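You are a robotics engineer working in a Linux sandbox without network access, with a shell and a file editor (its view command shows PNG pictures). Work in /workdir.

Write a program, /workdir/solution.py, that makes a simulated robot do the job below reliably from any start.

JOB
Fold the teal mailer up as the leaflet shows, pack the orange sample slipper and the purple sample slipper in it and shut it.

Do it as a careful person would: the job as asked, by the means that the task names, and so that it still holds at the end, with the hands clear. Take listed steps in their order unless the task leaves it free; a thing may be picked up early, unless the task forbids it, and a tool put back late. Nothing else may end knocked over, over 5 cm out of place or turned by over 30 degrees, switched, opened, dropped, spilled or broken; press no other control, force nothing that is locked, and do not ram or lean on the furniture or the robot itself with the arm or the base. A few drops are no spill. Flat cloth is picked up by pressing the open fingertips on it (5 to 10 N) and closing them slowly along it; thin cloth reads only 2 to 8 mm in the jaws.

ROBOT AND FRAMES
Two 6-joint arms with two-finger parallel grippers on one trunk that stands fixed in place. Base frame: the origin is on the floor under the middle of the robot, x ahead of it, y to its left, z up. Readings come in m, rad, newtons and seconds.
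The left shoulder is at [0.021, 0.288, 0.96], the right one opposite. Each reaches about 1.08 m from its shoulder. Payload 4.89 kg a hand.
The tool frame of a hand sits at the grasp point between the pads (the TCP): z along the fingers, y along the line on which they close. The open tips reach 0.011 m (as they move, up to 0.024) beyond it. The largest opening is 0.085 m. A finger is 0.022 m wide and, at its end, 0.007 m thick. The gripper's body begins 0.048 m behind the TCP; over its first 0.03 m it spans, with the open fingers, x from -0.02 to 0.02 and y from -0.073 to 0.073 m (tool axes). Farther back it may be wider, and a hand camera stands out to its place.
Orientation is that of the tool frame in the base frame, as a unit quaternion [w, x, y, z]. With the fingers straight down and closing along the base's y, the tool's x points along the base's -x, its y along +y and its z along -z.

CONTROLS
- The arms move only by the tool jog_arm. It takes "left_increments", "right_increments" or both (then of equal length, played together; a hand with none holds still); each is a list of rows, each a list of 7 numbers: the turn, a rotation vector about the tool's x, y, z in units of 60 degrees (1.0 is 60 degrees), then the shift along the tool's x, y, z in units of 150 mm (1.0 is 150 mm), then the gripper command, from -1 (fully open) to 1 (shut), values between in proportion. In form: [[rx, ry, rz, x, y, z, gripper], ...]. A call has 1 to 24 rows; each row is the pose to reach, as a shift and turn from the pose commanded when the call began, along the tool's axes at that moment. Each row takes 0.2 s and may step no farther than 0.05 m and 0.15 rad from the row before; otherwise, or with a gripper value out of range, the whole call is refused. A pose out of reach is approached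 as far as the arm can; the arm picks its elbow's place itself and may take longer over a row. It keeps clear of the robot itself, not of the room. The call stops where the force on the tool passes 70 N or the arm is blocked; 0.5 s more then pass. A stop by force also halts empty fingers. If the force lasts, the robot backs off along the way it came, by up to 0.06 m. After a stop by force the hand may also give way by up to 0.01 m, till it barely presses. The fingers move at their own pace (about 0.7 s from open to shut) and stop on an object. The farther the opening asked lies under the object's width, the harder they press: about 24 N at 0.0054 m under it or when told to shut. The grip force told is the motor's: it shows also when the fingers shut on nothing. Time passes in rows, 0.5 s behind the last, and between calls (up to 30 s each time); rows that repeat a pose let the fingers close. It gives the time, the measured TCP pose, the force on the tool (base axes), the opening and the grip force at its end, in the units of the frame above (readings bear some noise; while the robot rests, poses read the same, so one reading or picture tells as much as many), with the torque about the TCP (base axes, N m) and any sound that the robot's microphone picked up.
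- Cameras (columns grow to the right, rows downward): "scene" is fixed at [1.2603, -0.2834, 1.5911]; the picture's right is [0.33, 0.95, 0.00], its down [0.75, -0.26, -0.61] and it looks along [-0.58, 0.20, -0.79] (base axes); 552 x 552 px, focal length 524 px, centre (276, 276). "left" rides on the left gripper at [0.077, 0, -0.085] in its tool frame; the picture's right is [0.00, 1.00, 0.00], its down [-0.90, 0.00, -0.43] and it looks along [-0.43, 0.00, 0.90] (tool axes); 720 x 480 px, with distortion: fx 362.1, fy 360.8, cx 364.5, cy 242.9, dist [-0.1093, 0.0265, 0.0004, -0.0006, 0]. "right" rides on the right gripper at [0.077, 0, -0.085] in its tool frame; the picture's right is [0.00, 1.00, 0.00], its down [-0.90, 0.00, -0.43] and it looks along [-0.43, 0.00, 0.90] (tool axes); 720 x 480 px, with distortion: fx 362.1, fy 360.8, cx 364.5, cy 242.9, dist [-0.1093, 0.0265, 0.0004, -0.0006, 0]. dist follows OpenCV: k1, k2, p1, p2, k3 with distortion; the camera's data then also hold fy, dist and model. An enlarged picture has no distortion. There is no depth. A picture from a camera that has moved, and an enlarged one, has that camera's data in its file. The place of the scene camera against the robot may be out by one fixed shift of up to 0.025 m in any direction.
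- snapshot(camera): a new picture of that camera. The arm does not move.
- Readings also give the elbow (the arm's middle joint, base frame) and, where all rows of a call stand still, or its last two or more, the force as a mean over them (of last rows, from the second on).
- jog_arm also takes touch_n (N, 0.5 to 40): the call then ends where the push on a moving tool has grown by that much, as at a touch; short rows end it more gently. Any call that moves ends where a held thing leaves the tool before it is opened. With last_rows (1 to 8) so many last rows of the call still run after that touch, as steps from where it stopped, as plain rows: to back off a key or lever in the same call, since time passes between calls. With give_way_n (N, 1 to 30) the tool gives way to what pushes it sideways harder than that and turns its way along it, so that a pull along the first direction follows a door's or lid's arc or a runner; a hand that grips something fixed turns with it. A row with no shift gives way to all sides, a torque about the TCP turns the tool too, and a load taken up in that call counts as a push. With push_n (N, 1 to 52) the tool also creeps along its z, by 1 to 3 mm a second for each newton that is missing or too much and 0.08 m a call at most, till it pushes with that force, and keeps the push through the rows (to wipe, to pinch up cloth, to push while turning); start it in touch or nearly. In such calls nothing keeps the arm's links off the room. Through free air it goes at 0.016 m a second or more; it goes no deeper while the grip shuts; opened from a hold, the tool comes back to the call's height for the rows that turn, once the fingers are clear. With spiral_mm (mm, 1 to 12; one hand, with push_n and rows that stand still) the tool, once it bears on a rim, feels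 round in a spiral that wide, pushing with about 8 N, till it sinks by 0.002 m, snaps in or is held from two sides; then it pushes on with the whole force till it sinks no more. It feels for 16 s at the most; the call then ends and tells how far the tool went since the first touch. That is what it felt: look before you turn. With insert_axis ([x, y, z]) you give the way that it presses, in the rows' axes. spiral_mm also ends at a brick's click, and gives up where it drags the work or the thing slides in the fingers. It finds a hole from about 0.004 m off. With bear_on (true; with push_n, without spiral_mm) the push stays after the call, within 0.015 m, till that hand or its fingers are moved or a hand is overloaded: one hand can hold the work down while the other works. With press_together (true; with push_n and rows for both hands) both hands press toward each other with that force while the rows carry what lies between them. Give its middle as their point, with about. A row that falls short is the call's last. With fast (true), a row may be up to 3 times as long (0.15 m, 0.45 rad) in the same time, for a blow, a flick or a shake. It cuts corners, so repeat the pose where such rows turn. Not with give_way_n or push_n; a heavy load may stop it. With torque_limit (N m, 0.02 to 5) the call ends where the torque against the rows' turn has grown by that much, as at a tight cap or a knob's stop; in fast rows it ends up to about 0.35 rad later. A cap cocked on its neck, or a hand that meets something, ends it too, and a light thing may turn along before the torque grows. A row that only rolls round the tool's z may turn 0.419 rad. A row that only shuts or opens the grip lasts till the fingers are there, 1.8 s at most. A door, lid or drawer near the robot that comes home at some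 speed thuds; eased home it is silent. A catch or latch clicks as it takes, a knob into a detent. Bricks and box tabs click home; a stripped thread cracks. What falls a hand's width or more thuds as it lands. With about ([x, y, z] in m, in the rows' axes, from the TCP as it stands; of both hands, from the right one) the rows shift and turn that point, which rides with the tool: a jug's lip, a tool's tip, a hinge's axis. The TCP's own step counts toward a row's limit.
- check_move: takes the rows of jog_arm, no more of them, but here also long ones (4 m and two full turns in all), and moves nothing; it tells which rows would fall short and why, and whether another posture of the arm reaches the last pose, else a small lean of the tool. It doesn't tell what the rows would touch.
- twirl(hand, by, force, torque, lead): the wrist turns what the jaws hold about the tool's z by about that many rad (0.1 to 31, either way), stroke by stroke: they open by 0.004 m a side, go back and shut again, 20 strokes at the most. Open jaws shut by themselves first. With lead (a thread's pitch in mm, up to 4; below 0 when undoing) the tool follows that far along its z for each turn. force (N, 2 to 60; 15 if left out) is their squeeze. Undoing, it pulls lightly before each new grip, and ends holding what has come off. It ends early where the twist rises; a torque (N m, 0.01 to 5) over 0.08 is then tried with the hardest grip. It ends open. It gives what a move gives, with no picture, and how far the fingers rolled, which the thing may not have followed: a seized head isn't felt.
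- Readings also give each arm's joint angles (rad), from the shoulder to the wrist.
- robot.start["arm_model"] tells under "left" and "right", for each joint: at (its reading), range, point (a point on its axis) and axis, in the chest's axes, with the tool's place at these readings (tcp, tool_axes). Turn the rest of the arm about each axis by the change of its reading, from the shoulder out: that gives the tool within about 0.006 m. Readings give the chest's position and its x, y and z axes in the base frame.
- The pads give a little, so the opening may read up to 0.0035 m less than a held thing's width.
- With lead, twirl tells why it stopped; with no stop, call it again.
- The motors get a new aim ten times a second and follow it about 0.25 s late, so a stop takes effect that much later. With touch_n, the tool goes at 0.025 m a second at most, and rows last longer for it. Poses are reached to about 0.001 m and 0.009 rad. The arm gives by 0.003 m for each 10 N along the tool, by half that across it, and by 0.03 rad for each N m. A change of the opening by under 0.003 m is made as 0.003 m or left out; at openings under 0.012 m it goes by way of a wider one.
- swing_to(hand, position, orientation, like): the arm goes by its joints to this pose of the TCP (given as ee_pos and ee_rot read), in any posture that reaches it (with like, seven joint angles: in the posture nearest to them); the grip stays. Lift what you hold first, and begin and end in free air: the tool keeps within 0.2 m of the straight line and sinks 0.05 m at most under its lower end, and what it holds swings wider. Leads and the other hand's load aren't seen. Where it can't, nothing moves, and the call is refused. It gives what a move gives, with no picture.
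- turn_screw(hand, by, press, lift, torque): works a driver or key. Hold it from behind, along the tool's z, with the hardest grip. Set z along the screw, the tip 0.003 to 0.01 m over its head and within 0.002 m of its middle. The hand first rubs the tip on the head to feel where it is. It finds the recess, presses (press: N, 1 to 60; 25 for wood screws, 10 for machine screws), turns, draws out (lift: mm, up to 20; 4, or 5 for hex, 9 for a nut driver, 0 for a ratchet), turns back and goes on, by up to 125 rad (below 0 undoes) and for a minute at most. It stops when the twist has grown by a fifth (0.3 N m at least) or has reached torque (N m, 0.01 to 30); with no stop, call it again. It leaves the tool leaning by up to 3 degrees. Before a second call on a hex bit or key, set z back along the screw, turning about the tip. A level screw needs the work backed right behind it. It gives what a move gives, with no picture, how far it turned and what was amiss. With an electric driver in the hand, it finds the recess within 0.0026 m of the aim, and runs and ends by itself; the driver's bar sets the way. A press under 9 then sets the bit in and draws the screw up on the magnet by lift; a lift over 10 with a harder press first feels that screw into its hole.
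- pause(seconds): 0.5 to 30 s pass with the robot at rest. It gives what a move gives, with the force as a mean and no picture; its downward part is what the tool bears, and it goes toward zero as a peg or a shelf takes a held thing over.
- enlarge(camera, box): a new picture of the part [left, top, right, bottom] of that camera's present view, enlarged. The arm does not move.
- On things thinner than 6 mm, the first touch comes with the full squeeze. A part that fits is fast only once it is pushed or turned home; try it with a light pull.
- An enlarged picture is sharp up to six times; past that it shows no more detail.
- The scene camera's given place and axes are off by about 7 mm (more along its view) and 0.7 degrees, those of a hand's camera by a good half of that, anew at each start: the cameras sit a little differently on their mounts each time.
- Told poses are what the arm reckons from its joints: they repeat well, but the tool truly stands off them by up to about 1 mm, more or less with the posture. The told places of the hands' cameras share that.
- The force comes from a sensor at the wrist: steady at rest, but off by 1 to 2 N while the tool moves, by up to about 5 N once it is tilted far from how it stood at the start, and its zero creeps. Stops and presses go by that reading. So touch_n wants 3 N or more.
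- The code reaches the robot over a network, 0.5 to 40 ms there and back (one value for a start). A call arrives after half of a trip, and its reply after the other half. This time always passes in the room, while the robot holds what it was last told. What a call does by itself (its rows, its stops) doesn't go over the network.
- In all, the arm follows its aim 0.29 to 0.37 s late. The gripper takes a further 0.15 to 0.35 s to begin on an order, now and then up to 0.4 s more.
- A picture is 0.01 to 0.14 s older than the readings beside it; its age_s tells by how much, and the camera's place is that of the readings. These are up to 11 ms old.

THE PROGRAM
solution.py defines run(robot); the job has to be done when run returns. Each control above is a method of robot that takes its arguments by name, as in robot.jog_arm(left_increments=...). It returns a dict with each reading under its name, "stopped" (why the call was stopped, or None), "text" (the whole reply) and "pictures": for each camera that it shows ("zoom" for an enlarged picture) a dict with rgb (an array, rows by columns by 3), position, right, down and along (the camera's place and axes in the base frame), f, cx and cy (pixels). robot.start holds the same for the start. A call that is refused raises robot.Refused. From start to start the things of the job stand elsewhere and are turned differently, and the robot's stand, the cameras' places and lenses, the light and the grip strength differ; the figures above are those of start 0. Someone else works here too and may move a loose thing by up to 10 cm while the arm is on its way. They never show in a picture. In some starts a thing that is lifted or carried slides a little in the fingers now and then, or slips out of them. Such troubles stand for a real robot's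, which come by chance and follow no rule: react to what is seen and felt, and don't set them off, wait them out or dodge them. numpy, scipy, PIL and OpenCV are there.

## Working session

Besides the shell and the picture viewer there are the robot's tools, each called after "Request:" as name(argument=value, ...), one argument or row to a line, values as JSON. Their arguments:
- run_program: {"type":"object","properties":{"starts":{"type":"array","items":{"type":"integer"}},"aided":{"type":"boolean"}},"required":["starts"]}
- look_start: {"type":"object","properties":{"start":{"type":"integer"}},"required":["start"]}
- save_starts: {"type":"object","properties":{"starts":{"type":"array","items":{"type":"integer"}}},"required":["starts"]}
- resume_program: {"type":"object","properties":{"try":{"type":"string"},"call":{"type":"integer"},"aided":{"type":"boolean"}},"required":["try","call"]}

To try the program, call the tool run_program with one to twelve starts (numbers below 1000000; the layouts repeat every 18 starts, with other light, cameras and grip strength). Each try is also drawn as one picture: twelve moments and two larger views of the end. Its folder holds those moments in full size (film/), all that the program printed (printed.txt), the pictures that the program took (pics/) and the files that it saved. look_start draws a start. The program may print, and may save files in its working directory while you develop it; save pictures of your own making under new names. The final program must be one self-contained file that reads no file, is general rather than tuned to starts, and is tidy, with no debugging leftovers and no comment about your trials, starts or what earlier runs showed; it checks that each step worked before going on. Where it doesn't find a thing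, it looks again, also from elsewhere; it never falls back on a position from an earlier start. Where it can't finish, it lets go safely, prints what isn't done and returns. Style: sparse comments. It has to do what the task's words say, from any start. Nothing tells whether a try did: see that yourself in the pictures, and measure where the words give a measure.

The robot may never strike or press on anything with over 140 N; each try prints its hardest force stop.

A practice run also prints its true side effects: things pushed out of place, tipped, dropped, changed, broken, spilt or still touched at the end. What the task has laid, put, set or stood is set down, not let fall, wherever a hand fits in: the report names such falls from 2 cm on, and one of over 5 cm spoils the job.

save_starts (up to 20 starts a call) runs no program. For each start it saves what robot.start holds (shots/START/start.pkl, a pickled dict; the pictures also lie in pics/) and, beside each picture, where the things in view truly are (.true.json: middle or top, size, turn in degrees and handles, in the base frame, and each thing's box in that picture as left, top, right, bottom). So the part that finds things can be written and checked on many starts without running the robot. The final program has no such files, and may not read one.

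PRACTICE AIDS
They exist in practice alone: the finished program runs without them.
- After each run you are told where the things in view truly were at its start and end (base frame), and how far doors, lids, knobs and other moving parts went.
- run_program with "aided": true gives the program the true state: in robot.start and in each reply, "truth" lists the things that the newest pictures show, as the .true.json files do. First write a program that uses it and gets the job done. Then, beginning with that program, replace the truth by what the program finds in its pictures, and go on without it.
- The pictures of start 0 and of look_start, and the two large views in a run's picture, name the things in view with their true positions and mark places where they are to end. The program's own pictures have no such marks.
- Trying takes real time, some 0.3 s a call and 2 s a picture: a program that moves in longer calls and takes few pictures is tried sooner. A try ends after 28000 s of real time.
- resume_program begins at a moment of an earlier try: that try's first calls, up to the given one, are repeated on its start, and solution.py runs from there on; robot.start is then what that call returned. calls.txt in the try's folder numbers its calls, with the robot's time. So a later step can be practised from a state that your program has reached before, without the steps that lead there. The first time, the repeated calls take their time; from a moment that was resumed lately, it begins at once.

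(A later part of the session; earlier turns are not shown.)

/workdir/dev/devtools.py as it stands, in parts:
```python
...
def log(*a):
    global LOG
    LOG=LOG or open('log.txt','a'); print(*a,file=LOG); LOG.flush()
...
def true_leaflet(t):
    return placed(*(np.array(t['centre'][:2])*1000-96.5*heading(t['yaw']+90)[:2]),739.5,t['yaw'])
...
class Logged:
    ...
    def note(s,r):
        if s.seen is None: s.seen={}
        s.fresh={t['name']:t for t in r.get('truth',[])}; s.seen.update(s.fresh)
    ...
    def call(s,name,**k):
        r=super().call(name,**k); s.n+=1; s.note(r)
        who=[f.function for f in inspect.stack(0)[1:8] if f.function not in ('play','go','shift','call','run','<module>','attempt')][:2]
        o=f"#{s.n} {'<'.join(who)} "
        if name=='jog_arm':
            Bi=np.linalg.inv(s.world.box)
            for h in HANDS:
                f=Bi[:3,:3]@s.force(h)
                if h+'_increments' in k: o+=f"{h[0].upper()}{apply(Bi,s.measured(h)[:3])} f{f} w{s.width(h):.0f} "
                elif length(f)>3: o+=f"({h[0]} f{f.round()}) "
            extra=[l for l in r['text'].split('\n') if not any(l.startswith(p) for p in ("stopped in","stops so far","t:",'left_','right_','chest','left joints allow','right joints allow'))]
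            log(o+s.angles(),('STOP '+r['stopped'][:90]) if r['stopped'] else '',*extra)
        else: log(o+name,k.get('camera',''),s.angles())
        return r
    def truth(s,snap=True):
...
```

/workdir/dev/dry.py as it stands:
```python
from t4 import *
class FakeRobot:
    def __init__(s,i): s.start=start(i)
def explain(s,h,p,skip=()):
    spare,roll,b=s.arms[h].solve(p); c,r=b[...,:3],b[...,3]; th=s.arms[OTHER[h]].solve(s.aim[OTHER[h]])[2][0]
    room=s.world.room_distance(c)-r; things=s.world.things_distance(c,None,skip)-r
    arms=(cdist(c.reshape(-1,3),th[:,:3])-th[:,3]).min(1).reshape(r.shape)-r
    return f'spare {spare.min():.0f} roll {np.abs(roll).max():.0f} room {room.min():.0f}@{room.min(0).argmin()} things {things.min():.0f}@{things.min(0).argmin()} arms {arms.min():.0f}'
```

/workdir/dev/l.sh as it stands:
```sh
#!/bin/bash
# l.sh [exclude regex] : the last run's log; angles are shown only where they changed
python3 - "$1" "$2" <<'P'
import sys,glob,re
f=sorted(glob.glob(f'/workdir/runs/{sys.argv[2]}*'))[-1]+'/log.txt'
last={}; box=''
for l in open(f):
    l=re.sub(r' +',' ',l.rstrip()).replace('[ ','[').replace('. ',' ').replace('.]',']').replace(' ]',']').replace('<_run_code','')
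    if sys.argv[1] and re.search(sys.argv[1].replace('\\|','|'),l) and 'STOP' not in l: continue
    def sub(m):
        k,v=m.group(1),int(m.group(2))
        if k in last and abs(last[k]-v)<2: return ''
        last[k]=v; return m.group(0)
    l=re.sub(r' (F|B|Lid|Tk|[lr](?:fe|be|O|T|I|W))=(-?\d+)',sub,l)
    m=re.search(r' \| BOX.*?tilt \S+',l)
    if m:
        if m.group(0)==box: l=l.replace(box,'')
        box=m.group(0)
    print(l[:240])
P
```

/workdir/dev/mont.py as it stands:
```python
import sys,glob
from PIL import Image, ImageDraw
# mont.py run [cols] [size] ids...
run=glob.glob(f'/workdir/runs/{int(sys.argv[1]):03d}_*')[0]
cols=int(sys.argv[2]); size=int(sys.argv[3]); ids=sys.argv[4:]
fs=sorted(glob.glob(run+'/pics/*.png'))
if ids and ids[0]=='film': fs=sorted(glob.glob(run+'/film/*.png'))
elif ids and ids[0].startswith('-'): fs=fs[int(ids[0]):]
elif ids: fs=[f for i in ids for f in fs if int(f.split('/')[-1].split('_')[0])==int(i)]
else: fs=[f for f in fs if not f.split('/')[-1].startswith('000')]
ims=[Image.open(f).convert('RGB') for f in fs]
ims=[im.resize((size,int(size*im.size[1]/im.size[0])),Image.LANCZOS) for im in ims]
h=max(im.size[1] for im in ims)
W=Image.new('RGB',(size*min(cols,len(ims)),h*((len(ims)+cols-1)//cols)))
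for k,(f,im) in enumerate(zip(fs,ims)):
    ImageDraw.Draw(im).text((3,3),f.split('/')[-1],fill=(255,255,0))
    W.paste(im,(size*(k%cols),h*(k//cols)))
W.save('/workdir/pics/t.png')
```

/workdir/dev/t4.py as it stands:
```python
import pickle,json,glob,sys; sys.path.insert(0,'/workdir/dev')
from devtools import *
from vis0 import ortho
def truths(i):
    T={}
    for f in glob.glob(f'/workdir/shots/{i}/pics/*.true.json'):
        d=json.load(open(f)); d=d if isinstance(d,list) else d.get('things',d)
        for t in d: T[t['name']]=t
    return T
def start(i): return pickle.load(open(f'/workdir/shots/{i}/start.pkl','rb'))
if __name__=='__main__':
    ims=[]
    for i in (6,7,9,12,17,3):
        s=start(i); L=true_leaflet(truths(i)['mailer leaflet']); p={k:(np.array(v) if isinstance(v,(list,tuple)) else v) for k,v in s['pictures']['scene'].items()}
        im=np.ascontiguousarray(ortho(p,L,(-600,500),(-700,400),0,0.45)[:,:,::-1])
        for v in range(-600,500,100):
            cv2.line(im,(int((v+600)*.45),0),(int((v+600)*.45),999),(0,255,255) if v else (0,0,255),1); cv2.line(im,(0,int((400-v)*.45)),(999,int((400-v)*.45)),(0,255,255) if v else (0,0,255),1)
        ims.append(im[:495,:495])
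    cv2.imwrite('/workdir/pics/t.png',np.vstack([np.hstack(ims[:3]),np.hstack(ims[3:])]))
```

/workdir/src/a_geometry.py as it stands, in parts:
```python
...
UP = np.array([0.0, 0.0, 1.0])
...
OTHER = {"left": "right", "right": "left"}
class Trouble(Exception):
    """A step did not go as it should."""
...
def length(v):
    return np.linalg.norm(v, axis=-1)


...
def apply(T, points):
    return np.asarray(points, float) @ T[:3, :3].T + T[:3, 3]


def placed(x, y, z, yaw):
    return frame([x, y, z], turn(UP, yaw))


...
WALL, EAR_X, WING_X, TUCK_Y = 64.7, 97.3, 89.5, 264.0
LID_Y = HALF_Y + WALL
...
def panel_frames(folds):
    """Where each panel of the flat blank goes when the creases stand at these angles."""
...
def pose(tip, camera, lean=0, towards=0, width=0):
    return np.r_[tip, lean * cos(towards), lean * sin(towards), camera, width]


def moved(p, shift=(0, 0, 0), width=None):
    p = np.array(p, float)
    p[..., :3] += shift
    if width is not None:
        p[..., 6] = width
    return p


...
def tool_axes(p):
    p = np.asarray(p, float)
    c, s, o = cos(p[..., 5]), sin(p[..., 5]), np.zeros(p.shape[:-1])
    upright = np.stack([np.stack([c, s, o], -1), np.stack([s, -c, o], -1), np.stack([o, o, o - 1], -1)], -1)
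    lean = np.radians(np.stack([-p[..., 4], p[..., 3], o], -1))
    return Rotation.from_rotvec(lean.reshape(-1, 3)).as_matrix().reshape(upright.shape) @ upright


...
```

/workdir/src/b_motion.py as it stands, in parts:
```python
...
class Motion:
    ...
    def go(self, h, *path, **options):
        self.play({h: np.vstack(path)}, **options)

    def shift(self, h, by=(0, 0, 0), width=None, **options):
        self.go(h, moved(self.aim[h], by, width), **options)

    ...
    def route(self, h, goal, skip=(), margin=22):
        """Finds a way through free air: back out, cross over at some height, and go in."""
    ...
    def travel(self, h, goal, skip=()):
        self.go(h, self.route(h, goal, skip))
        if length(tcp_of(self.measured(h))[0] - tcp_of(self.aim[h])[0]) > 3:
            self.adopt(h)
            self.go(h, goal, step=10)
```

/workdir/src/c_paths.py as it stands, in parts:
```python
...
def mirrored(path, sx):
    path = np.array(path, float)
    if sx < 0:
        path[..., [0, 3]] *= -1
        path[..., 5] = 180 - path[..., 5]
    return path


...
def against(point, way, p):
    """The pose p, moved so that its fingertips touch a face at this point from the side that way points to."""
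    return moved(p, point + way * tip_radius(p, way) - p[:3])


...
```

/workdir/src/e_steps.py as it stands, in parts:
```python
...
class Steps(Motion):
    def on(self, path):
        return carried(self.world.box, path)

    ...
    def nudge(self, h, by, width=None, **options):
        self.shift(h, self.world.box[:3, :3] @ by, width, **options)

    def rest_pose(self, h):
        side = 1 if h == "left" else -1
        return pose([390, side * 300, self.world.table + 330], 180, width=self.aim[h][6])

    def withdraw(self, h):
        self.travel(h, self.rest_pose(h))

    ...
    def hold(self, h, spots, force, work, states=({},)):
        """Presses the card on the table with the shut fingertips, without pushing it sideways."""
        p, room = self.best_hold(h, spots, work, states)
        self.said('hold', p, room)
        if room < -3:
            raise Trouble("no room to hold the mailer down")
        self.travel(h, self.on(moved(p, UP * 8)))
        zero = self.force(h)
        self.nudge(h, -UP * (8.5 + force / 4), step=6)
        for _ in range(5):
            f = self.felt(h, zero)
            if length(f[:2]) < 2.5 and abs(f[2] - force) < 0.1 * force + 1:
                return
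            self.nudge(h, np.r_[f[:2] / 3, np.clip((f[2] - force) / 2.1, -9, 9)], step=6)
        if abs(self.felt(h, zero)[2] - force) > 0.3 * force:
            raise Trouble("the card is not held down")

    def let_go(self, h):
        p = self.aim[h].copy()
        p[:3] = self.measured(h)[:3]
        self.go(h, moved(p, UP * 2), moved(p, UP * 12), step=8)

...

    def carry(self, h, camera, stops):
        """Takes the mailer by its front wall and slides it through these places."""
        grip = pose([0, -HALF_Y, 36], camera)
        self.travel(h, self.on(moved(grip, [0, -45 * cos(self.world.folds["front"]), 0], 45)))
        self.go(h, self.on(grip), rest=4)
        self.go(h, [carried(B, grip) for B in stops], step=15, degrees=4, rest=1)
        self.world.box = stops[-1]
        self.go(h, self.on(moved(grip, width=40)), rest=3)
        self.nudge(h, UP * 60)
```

```bash
cd /workdir && cat >> src/c_paths.py <<'E'


def wing_path():
    """Swings a wing in and on flat against the lid, pushing near the lid's crease so that the lid hardly gives."""
    stance = np.array([(-25, 5, 15, 260, 0), (0, 10, 20, 260, 0), (20, 15, 15, 255, 9), (40, 20, 10, 245, 8),
                       (70, 30, 0, 235, 3), (100, 33, -14, 235, 0), (130, 28, -20, 255, -5), (155, 20, -18, 260, -8),
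                       (174, 15, -20, 260, -13)])
    path = []
    for w in np.linspace(-25, 174, 20):
        *hand, lid = [np.interp(w, stance[:, 0], column) for column in stance.T[1:]]
        T = panel_frames({"back": 90, "lid": lid, "right wing": w})["right wing"]
        path.append(against(apply(T, [WING_X + 33, LID_Y + 37, 0]), -T[:3, 2], np.r_[0, 0, 0, hand, 0]))
    return np.array(path)


def tuck_path(stages):
    """Pushes the tuck flap, first on its edge and then on its face, through these angles of lid and flap."""
    path = []
    for lid, tuck, squeeze in stages:
        T = panel_frames({"back": 90, "lid": lid, "tuck": tuck})["tuck"]
        lean = np.interp(lid + tuck, [110, 175], [0, 22])
        p = pose([0, 0, 0], 270, lean, 270)
        if lid + tuck < 90:
            tip = apply(T, [0, 322, 0]) - UP * squeeze
        else:
            tip = apply(T, [0, 322 - 14, 0]) + tool_axes(p)[:, 0] * 11
        path.append(moved(p, tip))
    return np.array(path)
E
python - <<'E'
s=open('/workdir/src/e_steps.py').read()
s=s.replace('''            raise Trouble("no room to hold the mailer down")
        self.travel''','''            raise Trouble("no room to hold the mailer down")
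        self.press(h, p, force)

    def press(self, h, p, force):
        self.travel''')
s=s.replace('''    def carry(self''','''    def fold_wing(self, h, sx):
        path = self.on(mirrored(wing_path(), sx))
        self.travel(h, path[0])
        for k in range(0, 20, 4): self.go(h, path[k:k + 4], step=15, rest=2 * (k == 16))
        self.go(h, path[:-9:-1], step=20)
        self.nudge(h, [sx * 30, -10, 20])
        self.world.folds[("right" if sx > 0 else "left") + " wing"] = 90

    def carry(self''')
open('/workdir/src/e_steps.py','w').write(s)
E
cat > solution.py <<'E'
import sys; sys.path.insert(0,'/workdir/dev')
from devtools import *
from e_steps import *
DONE={'front':90,'back':90}
for s in ('left','right'): DONE.update({f'{s} {k}':90 for k in ('front ear','back ear','wall','strip','inner')})
class J(Logged,Steps):
    def said(s,*a): log(*a)
def run(robot):
    b=J(robot); b.note(robot.start); b.truth()
    b.world.leaflet=true_leaflet({'centre':[.656,.509],'yaw':12}); b.world.folds.update(DONE)
    b.world.corner=placed(290,-140,740,3)
    S=b.world.slippers['orange']; log(S)
    h='right'
    for cam,lean,to in ((180,25,0),(130,30,130),(220,35,220),(310,30,310)):
        p=pose([0,0,0],cam,lean,to,85); R=tool_axes(p)
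        c=R@np.array([77,0,-85-11.]); a=R@np.array([-.43,0,.9])
        p[:3]=S[:3,3]+UP*20-a*210-c
        try: b.travel(h,p); b.call('snapshot',camera=h)
        except Trouble as e: log(e)
    b.shift(h,width=0); b.withdraw(h)
    for sx,h in ((1,'right'),(-1,'left')):
        b.press(OTHER[h],mirrored(pose([-35,-67.6,66.2+1.5],270,20,180),sx),28)
        b.fold_wing(h,sx); b.let_go(OTHER[h]); b.withdraw(h); b.withdraw(OTHER[h]); b.truth()
E
```

```text
(no output)
```

Request:
resume_program(
  try="037_start4",
  call=275,
  aided=true,
)

```text
start 4: the program ran to its end; ended at 614 s after 42 calls; force stops 0; side effects: none; picture: runs/038_start4/film.png
truly, at the start (base frame, m): teal mailer middle [0.698, 0.018, 0.741], turned -5.0 degrees; orange sample slipper middle [0.366, -0.021, 0.761], turned -50.0 degrees; teal mailer inside top [0.698, 0.022, 0.743], turned -5.0 degrees; purple sample slipper middle [0.955, 0.184, 0.761], turned -9.0 degrees; teal mailer left lid wing middle [0.6, 0.226, 0.741], turned to 0.0 degrees (shut 90.0, open 0.0); teal mailer lid middle [0.713, 0.215, 0.741], turned to -0.0 degrees (shut 90.0, open 0.0); teal mailer left back ear middle [0.578, 0.126, 0.741], turned to 0.0 degrees (shut 90.0, open 0.0); teal mailer tuck flap middle [0.721, 0.31, 0.741], turned to -0.0 degrees (shut 90.0, open 0.0); teal mailer back wall middle [0.706, 0.117, 0.741], turned to -0.0 degrees (shut 90.0, open 0.0); mailer leaflet middle [0.656, 0.509, 0.873], turned 12.0 degrees; teal mailer left front ear middle [0.562, -0.071, 0.741], turned to -0.0 degrees (shut 90.0, open 0.0); teal mailer right lid wing middle [0.827, 0.208, 0.741], turned to 0.0 degrees (shut 90.0, open 0.0); teal mailer left outer wall middle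 [0.565, 0.028, 0.741], turned to 0.0 degrees (shut 90.0, open 0.0); teal mailer left wall top middle [0.529, 0.031, 0.741], turned to 0.0 degrees (shut 90.0, open 0.0); teal mailer front wall middle [0.69, -0.082, 0.741], turned to 0.0 degrees (shut 90.0, open 0.0); teal mailer left inner wall middle [0.494, 0.034, 0.741], turned to 0.0 degrees (shut 90.0, open 0.0)
truly, at the end (base frame, m): teal mailer middle [0.543, 0.013, 0.741], turned -82.0 degrees; orange sample slipper middle [0.366, -0.021, 0.761], turned -50.0 degrees; teal mailer inside top [0.547, 0.014, 0.743], turned -82.0 degrees; purple sample slipper middle [0.955, 0.184, 0.761], turned -9.0 degrees; teal mailer left lid wing middle [0.577, 0.108, 0.875], turned to 90.6 degrees (shut 90.0, open 0.0); teal mailer left wall top middle [0.53, 0.11, 0.806], turned to 92.0 degrees (shut 90.0, open 0.0); teal mailer tuck flap middle [0.617, 0.023, 0.967], turned to 1.2 degrees (shut 90.0, open 0.0); teal mailer right lid wing middle [0.602, -0.07, 0.875], turned to 88.5 degrees (shut 90.0, open 0.0); teal mailer left front ear middle [0.494, 0.105, 0.772], turned to 89.6 degrees (shut 90.0, open 0.0); teal mailer left outer wall middle [0.53, 0.113, 0.774], turned to 89.6 degrees (shut 90.0, open 0.0); teal mailer right wall top middle [0.557, -0.084, 0.807], turned to 88.6 degrees (shut 90.0, open 0.0); teal mailer left inner wall middle [0.531, 0.106, 0.774], turned to 87.3 degrees (shut 90.0, open 0.0); teal mailer left back ear middle [0.567, 0.115, 0.773], turned to 89.6 degrees (shut 90.0, open 0.0); teal mailer right outer wall middle [0.557, -0.087, 0.774], turned to 89.6 degrees (shut 90.0, open 0.0); teal mailer lid middle [0.614, 0.023, 0.872], turned to -1.4 degrees (shut 90.0, open 0.0);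 teal mailer right inner wall middle [0.556, -0.08, 0.775], turned to 90.8 degrees (shut 90.0, open 0.0)
truly, parts that move: teal mailer left lid wing turns from 90 (shut) to 0 (open) degrees: 0 at the start, 0 to 172 on the way, 90.6 at the end; teal mailer lid turns from 90 (shut) to 0 (open) degrees: -0 at the start, -4.7 to 9.9 on the way, -1.4 at the end; teal mailer left back ear turns from 90 (shut) to 0 (open) degrees: 0 at the start, 0 to 90 on the way, 89.6 at the end; teal mailer tuck flap turns from 90 (shut) to 0 (open) degrees: -0 at the start, -0 to 1.3 on the way, 1.2 at the end; teal mailer back wall turns from 90 (shut) to 0 (open) degrees: -0 at the start, -0 to 91 on the way, 89.2 at the end; teal mailer left front ear turns from 90 (shut) to 0 (open) degrees: -0 at the start, -0 to 90.3 on the way, 89.6 at the end; teal mailer right lid wing turns from 90 (shut) to 0 (open) degrees: 0 at the start, -0.2 to 169 on the way, 88.5 at the end; teal mailer left outer wall turns from 90 (shut) to 0 (open) degrees: 0 at the start, 0 to 90.4 on the way, 89.6 at the end
```

```bash
cd /workdir && dev/l.sh 'withdraw'; ls runs/038*/pics | grep png
```

```text
#1 truth snapshot scene lfe=90 lbe=90 lO=90 lT=92 lI=87 rfe=90 rO=90 rT=89 | BOX [543 12 741] -83.0 tilt 0
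truth [543 12] -82.6
[[0.8 -0.6 0 366]
 [0.6 0.8 0 -21]
 [0 0 1 739.5]
 [0 0 0 1]]
#2 travel R[14.2 -154.1 108.5] f[0.6 -0.5 -1.5] w85 F=90 B=91 rI=91
#3 _run_code<_run_module_as_main snapshot right
#4 travel R[-38.4 -211.7 93.1] f[0.9 1.3 -1.6] w85
#5 _run_code<_run_module_as_main snapshot right
the right hand has no room at its goal
#6 travel R[31.8 -167.4 93.2] f[-0.5 -0.1 -1] w85
#7 travel R[59.9 -149.5 93.2] f[-0.3 -0.5 -0.2] w85
#8 _run_code<_run_module_as_main snapshot right
#9 _run_code<_run_module_as_main R[59.9 -149.6 93.2] f[-0.1 -0.7 -0.8] w0
#11 travel<press L[-35.7 -68.7 75.4] f[1 0.1 0.2] w0
#12 nudge<press L[-35.4 -67.3 66.7] f[-1.6 -1.5 15.5] w0
#13 nudge<press L[-35.4 -66.9 66.4] f[-3 -2.9 28.2] w0
#14 nudge<press L[-35.5 -66.8 66.4] f[2.2 -0.1 27.6] w0
#15 travel<fold_wing (l f[2 -0 28]) R[114.9 91.4 101.9] f[0.4 0.3 -0.7] w0
#16 fold_wing (l f[2 -1 28]) R[124.7 72.8 102.1] f[-0.5 1.4 -0.7] w0 Lid=2 rW=6
#17 fold_wing (l f[2 -3 28]) R[122 45.9 100.2] f[0.9 4 0.1] w0 Lid=9 rW=38 | BOX [0 0 3.5] -0.4 tilt 1
#18 fold_wing (l f[1 -2 28]) R[102.3 33 101.3] f[2.9 1.3 -1.6] w0 Lid=4 rW=84 | BOX [0 0 2.5] -0.4 tilt 1
#19 fold_wing (l f[1 0 28]) R[76.6 39.2 104] f[4 -0.1 -1] w0 rW=128
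#20 fold_wing (l f[0 1 27]) R[59.1 60 104.2] f[1.8 -1.7 -0.2] w0 B=87 Lid=-4 rW=169 | BOX [-1.9 1.2 1.5] 0.6 tilt 0
#21 fold_wing (l f[0 1 27]) R[93.2 32.1 102.1] f[0.2 -0.5 -1.3] w0 rW=93 | BOX [-1.9 1.2 2.5] 0.6 tilt 0
#22 nudge<fold_wing (l f[1 1 27]) R[122.6 22.2 121.8] f[-0.2 -0.2 -0.7] w0 rW=89
#23 let_go L[-36.4 -67.8 78.5] f[0.8 0.7 0.3] w0 | BOX [-2 0.3 1.5] 0.6 tilt 0
#26 truth snapshot scene
truth [543.3 14] -81.7
#27 travel<press R[35.9 -69.5 74.3] f[0.8 -0.5 -0.6] w0 B=89
#28 nudge<press R[36.1 -68.7 66.7] f[1.5 -4.6 18.1] w0
#29 nudge<press R[36.1 -68.7 66.6] f[0.1 -4.3 27.7] w0
#30 nudge<press R[36.1 -68.7 66.6] f[0.7 -2 27.3] w0
#31 travel<fold_wing L[-113.2 92.4 104.4] f[-0.7 0.5 0.1] w0 (r f[2 0 27])
#32 fold_wing L[-123 73.7 104.4] f[0.4 2.2 -0.5] w0 (r f[1 -2 27]) Lid=2 lW=5
#33 fold_wing L[-120.3 47.3 102.1] f[-2.5 3.9 -0.5] w0 (r f[2 -5 28]) Lid=10 lW=38 | BOX [-0 -0.3 3.5] -0.3 tilt 1
#34 fold_wing L[-100 33.7 103.1] f[-0.6 2.2 -1.2] w0 (r f[1 -2 27]) Lid=5 lW=90
#35 fold_wing L[-74.8 39.6 106.4] f[-2.5 -1.2 -0.1] w0 (r f[1 -1 27]) lW=132
#36 fold_wing L[-57.4 60.8 106.5] f[-0.2 -2.8 -0.5] w0 (r f[1 -1 27]) B=87 Lid=-5 lW=172
#37 fold_wing L[-91.2 33.4 103.9] f[1.5 -0.2 -0.2] w0 (r f[1 -1 27]) Lid=-2 lW=100
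#38 nudge<fold_wing L[-121.8 22.7 123.6] f[1.7 0.3 -0.1] w0 (r f[1 -1 27]) lW=91
#39 let_go R[37.2 -70 76.8] f[-0 -0.1 -1.1] w0
#42 truth snapshot scene
truth [543.3 13] -82.3
334_scene.png
335_scene.png
337_right.png
339_right.png
342_right.png
361_scene.png
377_scene.png
```

```bash
cd /workdir && python dev/mont.py 38 2 640 337 339 342 && cat > solution.py <<'E'
import sys; sys.path.insert(0,'/workdir/dev')
from devtools import *
from e_steps import *
DONE={'front':90,'back':90}
for s in ('left','right'): DONE.update({f'{s} {k}':90 for k in ('front ear','back ear','wall','strip','inner','wing')})
class J(Logged,Steps):
    def said(s,*a): log(*a)
def run(robot):
    b=J(robot); b.note(robot.start); b.truth()
    b.world.leaflet=true_leaflet({'centre':[.656,.509],'yaw':12}); b.world.folds.update(DONE)
    b.world.corner=placed(290,-140,740,3)
    g,h='right','left'
    stop=pose([0,69.1+11.5,35],90,30,90,80)
    b.travel(g,b.on(moved(stop,[0,8,0]))); b.go(g,b.on(stop))
    st=[(0,0,-8),(4,5,1),(6,12,5),(8,25,4),(10,45,2),(12,65,1),(14,77,0),(22,82,0),(32,88,0),(42,95,0),(50,104,0),(56,112,0),(61,112,0),(65,109,0),(68,106,0),(70,104,0)]
    path=b.on(tuck_path(st))
    b.travel(h,path[0])
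    for p,q in zip(path[1:],st[1:]): log(q); b.go(h,p,step=8)
    b.call('snapshot',camera=h)
    b.nudge(h,[0,-12,4]); b.nudge(h,[0,-20,80]); b.call('snapshot',camera=h)
    top=pose([0,-45,68],270)
    b.go(h,b.on(moved(top,UP*70)))
    for z in (35,20,10,4,0,-4): b.go(h,b.on(moved(top,UP*z)),step=8)
    b.nudge(h,UP*80); b.call('snapshot',camera=h); b.nudge(g,[0,20,20]); b.truth()
E
```

```text
(no output)
```

View /workdir/pics/t.png

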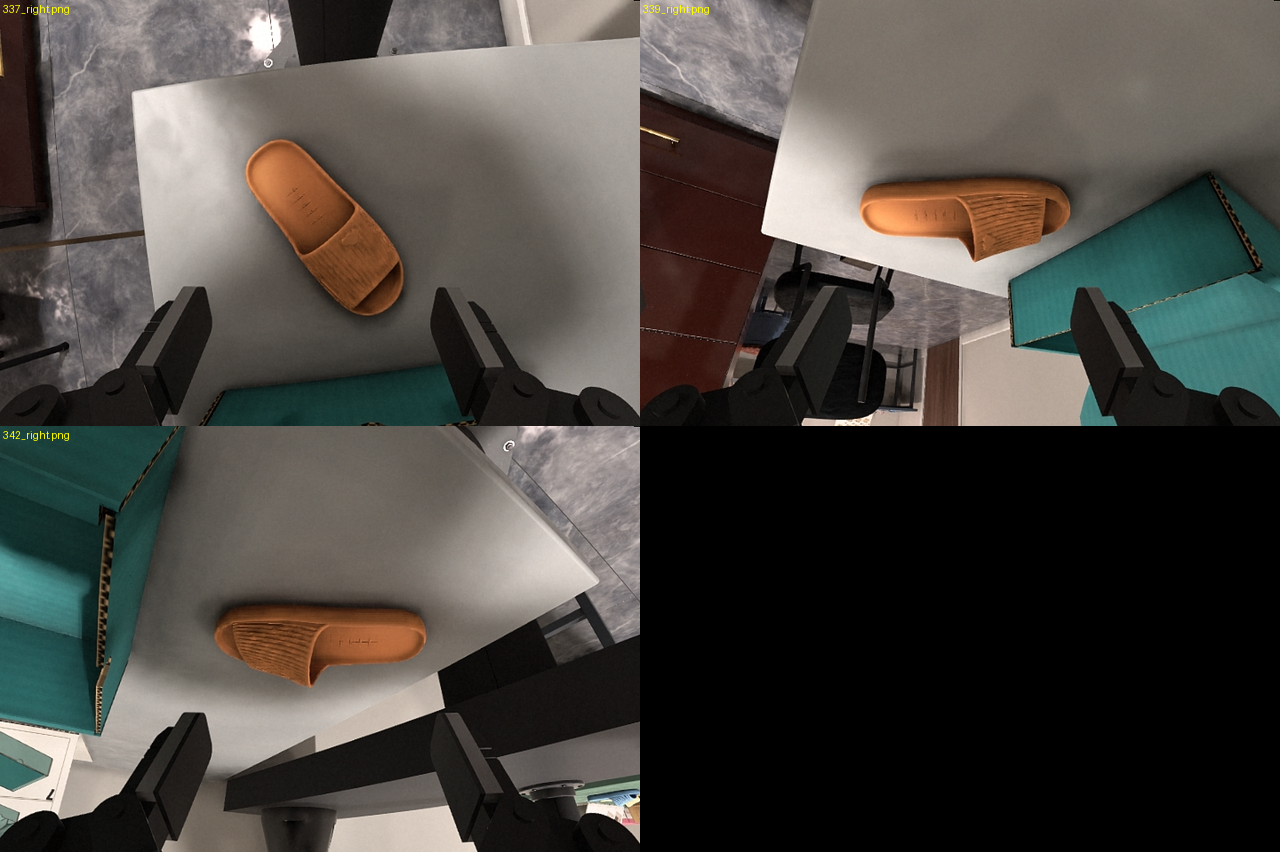

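Request:
resume_program(
  try="038_start4",
  call=317,
  aided=true,
)

```text
start 4: the program crashed; ended at 614 s after 1 calls; force stops 0; side effects: none; picture: runs/039_start4/film.png
truly, at the start (base frame, m): teal mailer middle [0.698, 0.018, 0.741], turned -5.0 degrees; orange sample slipper middle [0.366, -0.021, 0.761], turned -50.0 degrees; teal mailer inside top [0.698, 0.022, 0.743], turned -5.0 degrees; purple sample slipper middle [0.955, 0.184, 0.761], turned -9.0 degrees; teal mailer left lid wing middle [0.6, 0.226, 0.741], turned to 0.0 degrees (shut 90.0, open 0.0); teal mailer lid middle [0.713, 0.215, 0.741], turned to -0.0 degrees (shut 90.0, open 0.0); teal mailer left back ear middle [0.578, 0.126, 0.741], turned to 0.0 degrees (shut 90.0, open 0.0); teal mailer tuck flap middle [0.721, 0.31, 0.741], turned to -0.0 degrees (shut 90.0, open 0.0); teal mailer back wall middle [0.706, 0.117, 0.741], turned to -0.0 degrees (shut 90.0, open 0.0); mailer leaflet middle [0.656, 0.509, 0.873], turned 12.0 degrees; teal mailer left front ear middle [0.562, -0.071, 0.741], turned to -0.0 degrees (shut 90.0, open 0.0); teal mailer right lid wing middle [0.827, 0.208, 0.741], turned to 0.0 degrees (shut 90.0, open 0.0); teal mailer left outer wall middle [0.565, 0.028, 0.741], turned to 0.0 degrees (shut 90.0, open 0.0); teal mailer left wall top middle [0.529, 0.031, 0.741], turned to 0.0 degrees (shut 90.0, open 0.0); teal mailer front wall middle [0.69, -0.082, 0.741], turned to 0.0 degrees (shut 90.0, open 0.0); teal mailer left inner wall middle [0.494, 0.034, 0.741], turned to 0.0 degrees (shut 90.0, open 0.0)
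truly, at the end (base frame, m): teal mailer middle [0.543, 0.013, 0.741], turned -82.0 degrees; orange sample slipper middle [0.366, -0.021, 0.761], turned -50.0 degrees; teal mailer inside top [0.547, 0.014, 0.743], turned -82.0 degrees; purple sample slipper middle [0.955, 0.184, 0.761], turned -9.0 degrees; teal mailer left lid wing middle [0.577, 0.108, 0.875], turned to 90.6 degrees (shut 90.0, open 0.0); teal mailer left wall top middle [0.53, 0.11, 0.806], turned to 92.0 degrees (shut 90.0, open 0.0); teal mailer tuck flap middle [0.617, 0.023, 0.967], turned to 1.2 degrees (shut 90.0, open 0.0); teal mailer right lid wing middle [0.602, -0.07, 0.875], turned to 88.5 degrees (shut 90.0, open 0.0); teal mailer left outer wall middle [0.53, 0.113, 0.774], turned to 89.6 degrees (shut 90.0, open 0.0); teal mailer right wall top middle [0.557, -0.084, 0.807], turned to 88.6 degrees (shut 90.0, open 0.0); teal mailer left inner wall middle [0.531, 0.106, 0.774], turned to 87.3 degrees (shut 90.0, open 0.0); teal mailer right outer wall middle [0.557, -0.087, 0.774], turned to 89.6 degrees (shut 90.0, open 0.0); teal mailer lid middle [0.614, 0.023, 0.872], turned to -1.4 degrees (shut 90.0, open 0.0); teal mailer right inner wall middle [0.556, -0.08, 0.775], turned to 90.8 degrees (shut 90.0, open 0.0); mailer leaflet middle [0.656, 0.509, 0.873], turned 12.0 degrees; teal mailer front wall middle [0.477, 0.004, 0.774], turned to 90.7 degrees (shut 90.0, open 0.0)
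truly, parts that move: teal mailer left lid wing turns from 90 (shut) to 0 (open) degrees: 0 at the start, 0 to 172 on the way, 90.6 at the end; teal mailer lid turns from 90 (shut) to 0 (open) degrees: -0 at the start, -4.7 to 9.9 on the way, -1.4 at the end; teal mailer left back ear turns from 90 (shut) to 0 (open) degrees: 0 at the start, 0 to 0 on the way, 0 at the end; teal mailer tuck flap turns from 90 (shut) to 0 (open) degrees: -0 at the start, -0 to 1.3 on the way, 1.2 at the end; teal mailer back wall turns from 90 (shut) to 0 (open) degrees: -0 at the start, -0 to 91.2 on the way, 89.2 at the end; teal mailer left front ear turns from 90 (shut) to 0 (open) degrees: -0 at the start, -0 to -0 on the way, -0 at the end; teal mailer right lid wing turns from 90 (shut) to 0 (open) degrees: 0 at the start, -0.2 to 169 on the way, 88.5 at the end; teal mailer left outer wall turns from 90 (shut) to 0 (open) degrees: 0 at the start, 0 to 89.6 on the way, 89.6 at the end
Traceback (most recent call last):
  File "solution.py", line 14, in run
    b.travel(g,b.on(moved(stop,[0,8,0]))); b.go(g,b.on(stop))
    ~~~~~~~~^^^^^^^^^^^^^^^^^^^^^^^^^^^^^
  File "/workdir/src/b_motion.py", line 181, in travel
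    self.go(h, self.route(h, goal, skip))
               ~~~~~~~~~~^^^^^^^^^^^^^^^
  File "/workdir/src/b_motion.py", line 176, in route
    raise Trouble(f"no free way for the {h} hand")
a_geometry.Trouble: no free way for the right hand
```

```bash
cd /workdir && dev/l.sh 'withdraw' | tr '\n' '~' | sed 's/)~#/) #/g' | tr '~' '\n'
```

```text
#1 truth snapshot scene F=91 lO=90 lT=92 lI=87 lW=91 rO=90 rT=89 rI=91 rW=88 | BOX [543 13 741] -82.0 tilt 0
truth [543.5 13] -82.3
```

```bash
cd /workdir && cat > dev/t6.py <<'E'
from dry import *
from e_steps import *
from stance import DONE
b=Steps(FakeRobot(4)); W=b.world; W.box=placed(543.5,13,739.5,-82.3); W.folds={**DONE,'left wing':90,'right wing':90}
W.leaflet=true_leaflet({'centre':[.656,.509],'yaw':12}); W.corner=placed(290,-140,740,3)
for h in HANDS: b.aim[h]=moved(b.rest_pose(h),width=0)
for h in HANDS:
  for cam,lean in ((90,30),(90,20),(270,45),(0,38),(180,38)):
    p=b.on(pose([0,69.1+19.5,35],cam,lean,90,80 if cam in (90,270) else 0)); print(h,cam,lean,explain(b,h,p),end=' ')
    try: print(len(b.route(h,p)))
    except Trouble as e: print(e)
E
cd dev && python t6.py
```

```text
left 90 30 spare 119 roll 157 room 88@43 things 11@4 arms 347 6
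left 90 20 spare 157 roll 154 room 88@43 things -4@41 arms 348 5
left 270 45 spare 62 roll 18 room 88@43 things 13@10 arms 336 6
left 0 38 spare 82 roll 110 room 88@43 things 15@10 arms 340 6
left 180 38 spare 82 roll 70 room 88@43 things 15@20 arms 340 6
right 90 30 spare 74 roll 166 room 88@43 things 11@4 arms 308 8
right 90 20 spare 117 roll 164 room 88@43 things -4@41 arms 301 8
right 270 45 spare 12 roll 11 room 88@43 things 13@10 arms 303 5
right 0 38 spare 33 roll 77 room 88@43 things 15@10 arms 299 6
right 180 38 spare 33 roll 103 room 88@43 things 15@20 arms 299 6
```

```bash
cd /workdir && sed -i "s/g,h='right','left'/g,h='left','right'/; s/stop=pose(\[0,69.1+11.5,35\],90,30,90,80)/stop=pose([0,69.1+5,35],180,38,90,0)/" solution.py
```

```text
(no output)
```

Request:
resume_program(
  try="038_start4",
  call=317,
  aided=true,
)

```text
start 4: the program ran to its end; ended at 658 s after 34 calls; force stops 0; side effects: none; picture: runs/040_start4/film.png
truly, at the start (base frame, m): teal mailer middle [0.698, 0.018, 0.741], turned -5.0 degrees; orange sample slipper middle [0.366, -0.021, 0.761], turned -50.0 degrees; teal mailer inside top [0.698, 0.022, 0.743], turned -5.0 degrees; purple sample slipper middle [0.955, 0.184, 0.761], turned -9.0 degrees; teal mailer left lid wing middle [0.6, 0.226, 0.741], turned to 0.0 degrees (shut 90.0, open 0.0); teal mailer lid middle [0.713, 0.215, 0.741], turned to -0.0 degrees (shut 90.0, open 0.0); teal mailer left back ear middle [0.578, 0.126, 0.741], turned to 0.0 degrees (shut 90.0, open 0.0); teal mailer tuck flap middle [0.721, 0.31, 0.741], turned to -0.0 degrees (shut 90.0, open 0.0); teal mailer back wall middle [0.706, 0.117, 0.741], turned to -0.0 degrees (shut 90.0, open 0.0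); mailer leaflet middle [0.656, 0.509, 0.873], turned 12.0 degrees; teal mailer left front ear middle [0.562, -0.071, 0.741], turned to -0.0 degrees (shut 90.0, open 0.0); teal mailer right lid wing middle [0.827, 0.208, 0.741], turned to 0.0 degrees (shut 90.0, open 0.0); teal mailer left outer wall middle [0.565, 0.028, 0.741], turned to 0.0 degrees (shut 90.0, open 0.0); teal mailer left wall top middle [0.529, 0.031, 0.741], turned to 0.0 degrees (shut 90.0, open 0.0); teal mailer front wall middle [0.69, -0.082, 0.741], turned to 0.0 degrees (shut 90.0, open 0.0); teal mailer left inner wall middle [0.494, 0.034, 0.741], turned to 0.0 degrees (shut 90.0, open 0.0)
truly, at the end (base frame, m): teal mailer middle [0.543, 0.013, 0.741], turned -82.0 degrees; orange sample slipper middle [0.366, -0.021, 0.761], turned -50.0 degrees; teal mailer inside top [0.547, 0.013, 0.743], turned -82.0 degrees; purple sample slipper middle [0.955, 0.184, 0.761], turned -9.0 degrees; teal mailer back wall middle [0.611, 0.022, 0.774], turned to 89.2 degrees (shut 90.0, open 0.0); teal mailer lid middle [0.613, 0.023, 0.872], turned to -1.3 degrees (shut 90.0, open 0.0); teal mailer right lid wing middle [0.602, -0.07, 0.875], turned to 88.5 degrees (shut 90.0, open 0.0); teal mailer left lid wing middle [0.577, 0.108, 0.875], turned to 90.6 degrees (shut 90.0, open 0.0); teal mailer right back ear middle [0.594, -0.079, 0.773], turned to 89.6 degrees (shut 90.0, open 0.0); teal mailer tuck flap middle [0.616, 0.023, 0.967], turned to 1.2 degrees (shut 90.0, open 0.0); teal mailer front wall middle [0.477, 0.004, 0.774], turned to 90.7 degrees (shut 90.0, open 0.0); teal mailer right wall top middle [0.557, -0.084, 0.807], turned to 88.6 degrees (shut 90.0, open 0.0); teal mailer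 left wall top middle [0.53, 0.11, 0.806], turned to 92.0 degrees (shut 90.0, open 0.0); teal mailer right inner wall middle [0.556, -0.08, 0.775], turned to 90.8 degrees (shut 90.0, open 0.0); teal mailer left inner wall middle [0.53, 0.106, 0.774], turned to 87.3 degrees (shut 90.0, open 0.0); teal mailer right outer wall middle [0.557, -0.087, 0.774], turned to 89.6 degrees (shut 90.0, open 0.0)
truly, parts that move: teal mailer left lid wing turns from 90 (shut) to 0 (open) degrees: 0 at the start, 0 to 90.6 on the way, 90.6 at the end; teal mailer lid turns from 90 (shut) to 0 (open) degrees: -0 at the start, -1.4 to -0 on the way, -1.3 at the end; teal mailer left back ear turns from 90 (shut) to 0 (open) degrees: 0 at the start, 0 to 0 on the way, 0 at the end; teal mailer tuck flap turns from 90 (shut) to 0 (open) degrees: -0 at the start, -0 to 1.2 on the way, 1.2 at the end; teal mailer back wall turns from 90 (shut) to 0 (open) degrees: -0 at the start, -0 to 89.2 on the way, 89.2 at the end; teal mailer left front ear turns from 90 (shut) to 0 (open) degrees: -0 at the start, -0 to -0 on the way, -0 at the end; teal mailer right lid wing turns from 90 (shut) to 0 (open) degrees: 0 at the start, 0 to 88.5 on the way, 88.5 at the end; teal mailer left outer wall turns from 90 (shut) to 0 (open) degrees: 0 at the start, 0 to 89.6 on the way, 89.6 at the end
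```

```bash
cd /workdir && dev/l.sh 'withdraw' | tr '\n' '~' | sed 's/)~#/) #/g' | tr '~' '\n'
```

```text
#1 truth snapshot scene lO=90 lT=92 lI=87 lW=91 rbe=90 rO=90 rT=89 rI=91 rW=88 | BOX [543 13 741] -82.0 tilt 0
truth [543.3 13] -82.3
#2 travel L[0.7 82.7 35.3] f[-0.6 2.7 -1.2] w0 F=91 B=89
#3 _run_code<_run_module_as_main L[0.6 74.4 35.6] f[-0.6 2.8 -0.9] w0
#4 travel R[1.2 70.2 262.3] f[0.6 0 -1.7] w0
(4, 5, 1) #5 _run_code<_run_module_as_main R[1.8 51.5 252.9] f[0.1 0.5 -0.9] w0
(6, 12, 5) #6 _run_code<_run_module_as_main (l f[-1 3 -1]) R[1.4 38.1 246.7] f[0.8 0.6 -1] w0
(8, 25, 4) #7 _run_code<_run_module_as_main (l f[-1 3 -1]) R[1.1 20 241.3] f[0.8 0.5 -1.1] w0
(10, 45, 2) #8 _run_code<_run_module_as_main (l f[-1 3 -1]) R[1.8 -1.5 227.4] f[0.6 0.6 -0.9] w0
(12, 65, 1) #9 _run_code<_run_module_as_main (l f[-1 3 -1]) R[1.9 -15.1 207.7] f[0.4 0.8 -0.7] w0
(14, 77, 0) #10 _run_code<_run_module_as_main (l f[-1 3 -1]) R[1.5 -19.1 193.9] f[0.8 0.4 -0.7] w0
(22, 82, 0) #11 _run_code<_run_module_as_main R[1.9 -35.1 178.9] f[0.5 0.3 -0.8] w0
(32, 88, 0) #12 _run_code<_run_module_as_main R[1.1 -51.5 156.2] f[0.6 0.6 -1] w0
(42, 95, 0) #13 _run_code<_run_module_as_main (l f[-1 3 -1]) R[1.4 -61.7 130.5] f[0.6 0.7 -0.8] w0
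(50, 104, 0) #14 _run_code<_run_module_as_main (l f[-1 3 -1]) R[1.3 -64.7 108.1] f[0.5 0.2 -1] w0
(56, 112, 0) #15 _run_code<_run_module_as_main R[1.4 -62.6 92.7] f[0.7 0.4 -1] w0
(61, 112, 0) #16 _run_code<_run_module_as_main R[1.4 -64.9 81.1] f[1 0.6 -0.7] w0
(65, 109, 0) #17 _run_code<_run_module_as_main (l f[-1 3 -1]) R[0.6 -68.2 73.3] f[0.9 0.8 -0.5] w0
(68, 106, 0) #18 _run_code<_run_module_as_main R[0.8 -70.7 66.9] f[0.4 0.5 -1] w0
(70, 104, 0) #19 _run_code<_run_module_as_main R[0.8 -72.4 62.3] f[1 0.5 -1] w0
#20 _run_code<_run_module_as_main snapshot right
#21 nudge R[0.9 -84.3 66.3] f[0.7 0.6 -1.6] w0
#22 nudge R[1.1 -104.2 146.6] f[0.7 0.7 -2] w0
#23 _run_code<_run_module_as_main snapshot right
#24 _run_code<_run_module_as_main R[1 -44.4 136.6] f[1.1 -0.3 -1] w0
#25 _run_code<_run_module_as_main R[1.4 -44.5 101.6] f[0.5 0 -0.7] w0
#26 _run_code<_run_module_as_main R[1.3 -44.9 86.4] f[0.8 -0.1 -0.5] w0
#27 _run_code<_run_module_as_main R[1.3 -44.9 76.9] f[0.6 -0.1 -1.1] w0
#28 _run_code<_run_module_as_main R[1.4 -44.8 70.6] f[0.5 0.2 -0.7] w0
#29 _run_code<_run_module_as_main R[1.3 -44.7 66.4] f[0.4 0.2 -0.5] w0
#30 _run_code<_run_module_as_main R[1.2 -44.7 62.5] f[0.9 0.4 -1.2] w0
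#31 nudge R[1.2 -44.7 142.4] f[0.1 -0 -1.4] w0
#32 _run_code<_run_module_as_main snapshot right
#33 nudge L[0.6 94.1 55.4] f[-1.2 1.9 -1] w0
#34 truth snapshot scene
truth [543.1 12.9] -82.2
```

```bash
cd /workdir && python - <<'E'
s=open('solution.py').read()
s=s.replace("st=[(0,0,-8),(4,5,1),(6,12,5),","l0=b.world.folds['lid']+b.world.folds['back']-90\n    st=[(l0,1,-8),(l0,1,3),(3,5,4),(6,12,5),")
open('solution.py','w').write(s)
s=open('src/c_paths.py').read()
s=s.replace("tip = apply(T, [0, 322, 0]) - UP * squeeze","tip = apply(T, [0, 322, 0]) + [0, 3, -squeeze]")
open('src/c_paths.py','w').write(s)
s=open('dev/devtools.py').read()
s=s.replace("'run','<module>','attempt')","'run','<module>','attempt','_run_code','_run_module_as_main')").replace("elif length(f)>3:","elif length(f)>4:")
open('dev/devtools.py','w').write(s)
E
sed -i "s/b.note(robot.start); b.truth()/b.note(robot.start); b.truth(); lid=b.world.folds['lid']/; s/l0=b.world.folds\['lid'\]+b.world.folds\['back'\]-90/l0=-2.2/" solution.py
```

```text
(no output)
```

Request:
resume_program(
  try="038_start4",
  call=317,
  aided=true,
)

```text
start 4: the program ran to its end; ended at 659 s after 35 calls; force stops 0; side effects: gift box flap is still touched; picture: runs/041_start4/film.png
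truly, at the start (base frame, m): teal mailer middle [0.698, 0.018, 0.741], turned -5.0 degrees; orange sample slipper middle [0.366, -0.021, 0.761], turned -50.0 degrees; teal mailer inside top [0.698, 0.022, 0.743], turned -5.0 degrees; purple sample slipper middle [0.955, 0.184, 0.761], turned -9.0 degrees; teal mailer left lid wing middle [0.6, 0.226, 0.741], turned to 0.0 degrees (shut 90.0, open 0.0); teal mailer lid middle [0.713, 0.215, 0.741], turned to -0.0 degrees (shut 90.0, open 0.0); teal mailer left back ear middle [0.578, 0.126, 0.741], turned to 0.0 degrees (shut 90.0, open 0.0); teal mailer tuck flap middle [0.721, 0.31, 0.741], turned to -0.0 degrees (shut 90.0, open 0.0); teal mailer back wall middle [0.706, 0.117, 0.741], turned to -0.0 degrees (shut 90.0, open 0.0); mailer leaflet middle [0.656, 0.509, 0.873], turned 12.0 degrees; teal mailer left front ear middle [0.562, -0.071, 0.741], turned to -0.0 degrees (shut 90.0, open 0.0); teal mailer right lid wing middle [0.827, 0.208, 0.741], turned to 0.0 degrees (shut 90.0, open 0.0); teal mailer left outer wall middle [0.565, 0.028, 0.741], turned to 0.0 degrees (shut 90.0, open 0.0); teal mailer left wall top middle [0.529, 0.031, 0.741], turned to 0.0 degrees (shut 90.0, open 0.0); teal mailer front wall middle [0.69, -0.082, 0.741], turned to 0.0 degrees (shut 90.0, open 0.0); teal mailer left inner wall middle [0.494, 0.034, 0.741], turned to 0.0 degrees (shut 90.0, open 0.0)
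truly, at the end (base frame, m): teal mailer middle [0.54, 0.013, 0.748], turned -83.0 degrees; orange sample slipper middle [0.366, -0.021, 0.761], turned -50.0 degrees; teal mailer inside top [0.544, 0.014, 0.749], turned -83.0 degrees; purple sample slipper middle [0.955, 0.184, 0.761], turned -9.0 degrees; teal mailer tuck flap middle [0.543, 0.014, 0.93], turned to 75.1 degrees (shut 90.0, open 0.0); teal mailer back wall middle [0.609, 0.022, 0.774], turned to 90.5 degrees (shut 90.0, open 0.0); teal mailer lid middle [0.592, 0.02, 0.869], turned to 22.6 degrees (shut 90.0, open 0.0); teal mailer right lid wing middle [0.58, -0.072, 0.863], turned to 88.5 degrees (shut 90.0, open 0.0); teal mailer front wall middle [0.477, 0.005, 0.786], turned to 90.6 degrees (shut 90.0, open 0.0); teal mailer left lid wing middle [0.557, 0.106, 0.863], turned to 90.6 degrees (shut 90.0, open 0.0); teal mailer right back ear middle [0.592, -0.078, 0.775], turned to 89.6 degrees (shut 90.0, open 0.0); teal mailer right wall top middle [0.559, -0.083, 0.813], turned to 88.6 degrees (shut 90.0, open 0.0); teal mailer left wall top middle [0.533, 0.111, 0.812], turned to 92.0 degrees (shut 90.0, open 0.0); teal mailer right inner wall middle [0.555, -0.079, 0.781], turned to 90.8 degrees (shut 90.0, open 0.0); teal mailer left inner wall middle [0.531, 0.107, 0.78], turned to 87.4 degrees (shut 90.0, open 0.0); teal mailer right outer wall middle [0.556, -0.086, 0.78], turned to 89.6 degrees (shut 90.0, open 0.0)
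truly, parts that move: teal mailer left lid wing turns from 90 (shut) to 0 (open) degrees: 0 at the start, 0 to 90.6 on the way, 90.6 at the end; teal mailer lid turns from 90 (shut) to 0 (open) degrees: -0 at the start, -1.4 to 59.3 on the way, 22.6 at the end; teal mailer left back ear turns from 90 (shut) to 0 (open) degrees: 0 at the start, 0 to 0 on the way, 0 at the end; teal mailer tuck flap turns from 90 (shut) to 0 (open) degrees: -0 at the start, -0 to 127.8 on the way, 75.1 at the end; teal mailer back wall turns from 90 (shut) to 0 (open) degrees: -0 at the start, -0 to 91.2 on the way, 90.5 at the end; teal mailer left front ear turns from 90 (shut) to 0 (open) degrees: -0 at the start, -0 to -0 on the way, -0 at the end; teal mailer right lid wing turns from 90 (shut) to 0 (open) degrees: 0 at the start, 0 to 88.5 on the way, 88.5 at the end; teal mailer left outer wall turns from 90 (shut) to 0 (open) degrees: 0 at the start, 0 to 89.6 on the way, 89.6 at the end
```

```bash
cd /workdir && dev/l.sh 'withdraw' | tr '\n' '~' | sed 's/)~#/) #/g' | tr '~' '\n'
```

```text
#1 truth snapshot scene lO=90 lT=92 lI=87 lW=91 rbe=90 rO=90 rT=89 rI=91 rW=88 | BOX [543 13 741] -82.0 tilt 0
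truth [543.3 13] -82.3
#2 travel L[0.7 82.7 35.3] f[-0.6 2.7 -1.2] w0 F=91 B=89
#3 L[0.3 74.3 36.3] f[-0.7 2.5 -0.8] w0
#4 travel R[1.6 79.6 262.6] f[0.8 0.1 -1.4] w0
(-2.2, 1, 3) #5 R[1.5 79.8 257] f[1.9 0.4 8.8] w0
(3, 5, 4) #6 R[1.7 58.5 256.2] f[1 0.1 10.8] w0 Lid=4
(6, 12, 5) #7 R[1.9 41.6 254.4] f[0.4 -1.2 14.3] w0 Lid=9 Tk=3
(8, 25, 4) #8 R[1.8 22.6 249.7] f[2 -3.2 16.2] w0 Lid=12 Tk=11
(10, 45, 2) #9 R[2 1.9 230.5] f[1.4 -0.9 4.4] w0 Lid=10 Tk=46
(12, 65, 1) #10 R[1.5 -12 209.4] f[1.4 -0.9 2.8] w0 B=91 Tk=66
(14, 77, 0) #11 R[1.7 -18.7 195.5] f[0 -0.7 2.7] w0 Lid=12 Tk=77
(22, 82, 0) #12 R[1.5 -35.7 179.4] f[2.1 -0.5 2.5] w0 Lid=21 Tk=82 | BOX [-0.9 0.8 1.5] 0.3 tilt 0
(32, 88, 0) #13 R[1.8 -51.4 157.5] f[2 -0.9 2.2] w0 Lid=31 Tk=88 | BOX [-0.8 1.8 1.5] 0.3 tilt 0
(42, 95, 0) #14 (l f[-1 4 -1]) R[1.8 -62.4 132.4] f[1.4 -1.3 2.6] w0 Lid=41 Tk=94
(50, 104, 0) #15 (l f[-1 5 -1]) R[1.5 -64.9 110.3] f[1 -2.2 1.8] w0 Lid=49 Tk=103
(56, 112, 0) #16 (l f[-1 5 -0]) R[1.5 -63.3 94.2] f[1.1 -2.5 1.4] w0 Lid=55 Tk=110
(61, 112, 0) #17 (l f[-1 5 -1]) R[1.6 -65.3 82.9] f[0.9 -2 1.3] w0 Lid=59
(65, 109, 0) #18 (l f[-1 4 -1]) R[1.6 -69 74.5] f[0.9 -1.1 0.4] w0 Tk=108 | BOX [-0.8 1.8 2.5] 0.3 tilt 0
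(68, 106, 0) #19 R[2 -71.3 67] f[0.7 1 -1.4] w0 Lid=30 Tk=62 | BOX [-0.9 0.8 1.5] 0.3 tilt 0
(70, 104, 0) #20 R[1.2 -73 63.2] f[0.9 0.6 -0.8] w0
#21 snapshot right
#22 nudge R[1 -84.3 67.3] f[0.9 0.9 -1] w0
#23 nudge R[0.8 -104 146.4] f[1.5 0.3 -1] w0
#24 snapshot right
#25 R[0.4 -45.1 137.2] f[-0.1 -1.5 -0.3] w0 Lid=24 Tk=85 | BOX [-1.3 -2.2 7.5] 0.3 tilt 4
#26 R[0.6 -45.1 102.6] f[0.8 -1.2 1.4] w0 Lid=31 Tk=110 | BOX [-0.2 -1.3 6.5] 0.3 tilt 3
#27 (l f[-1 4 0]) R[0.7 -44.8 86.9] f[-0.1 -1.8 0.5] w0 Lid=33 Tk=119 | BOX [-0.9 0.8 1.5] 0.3 tilt 0
#28 (l f[-1 4 -0]) R[0.9 -45.6 77.3] f[0.8 -1.9 1] w0 Lid=38 Tk=124
#29 (l f[-1 5 0]) R[0.9 -45.2 71.1] f[1.2 -1.7 0.6] w0 Lid=40 Tk=126
#30 (l f[-1 4 0]) R[0.9 -45.6 67.4] f[0.7 -1.9 0.7] w0
#31 (l f[-1 4 -0]) R[1.1 -45.1 62.6] f[0.5 -1.6 0.4] w0 Tk=128
#32 nudge R[1 -44.8 142.1] f[0.5 -0.2 -1.4] w0 Lid=23 Tk=75 | BOX [-0.4 -3.3 8.5] -0.7 tilt 5
#33 snapshot right
#34 nudge L[0.3 94 55.2] f[-0.9 1.6 -1.2] w0
#35 truth snapshot scene
truth [540.1 13.2] -82.7
```

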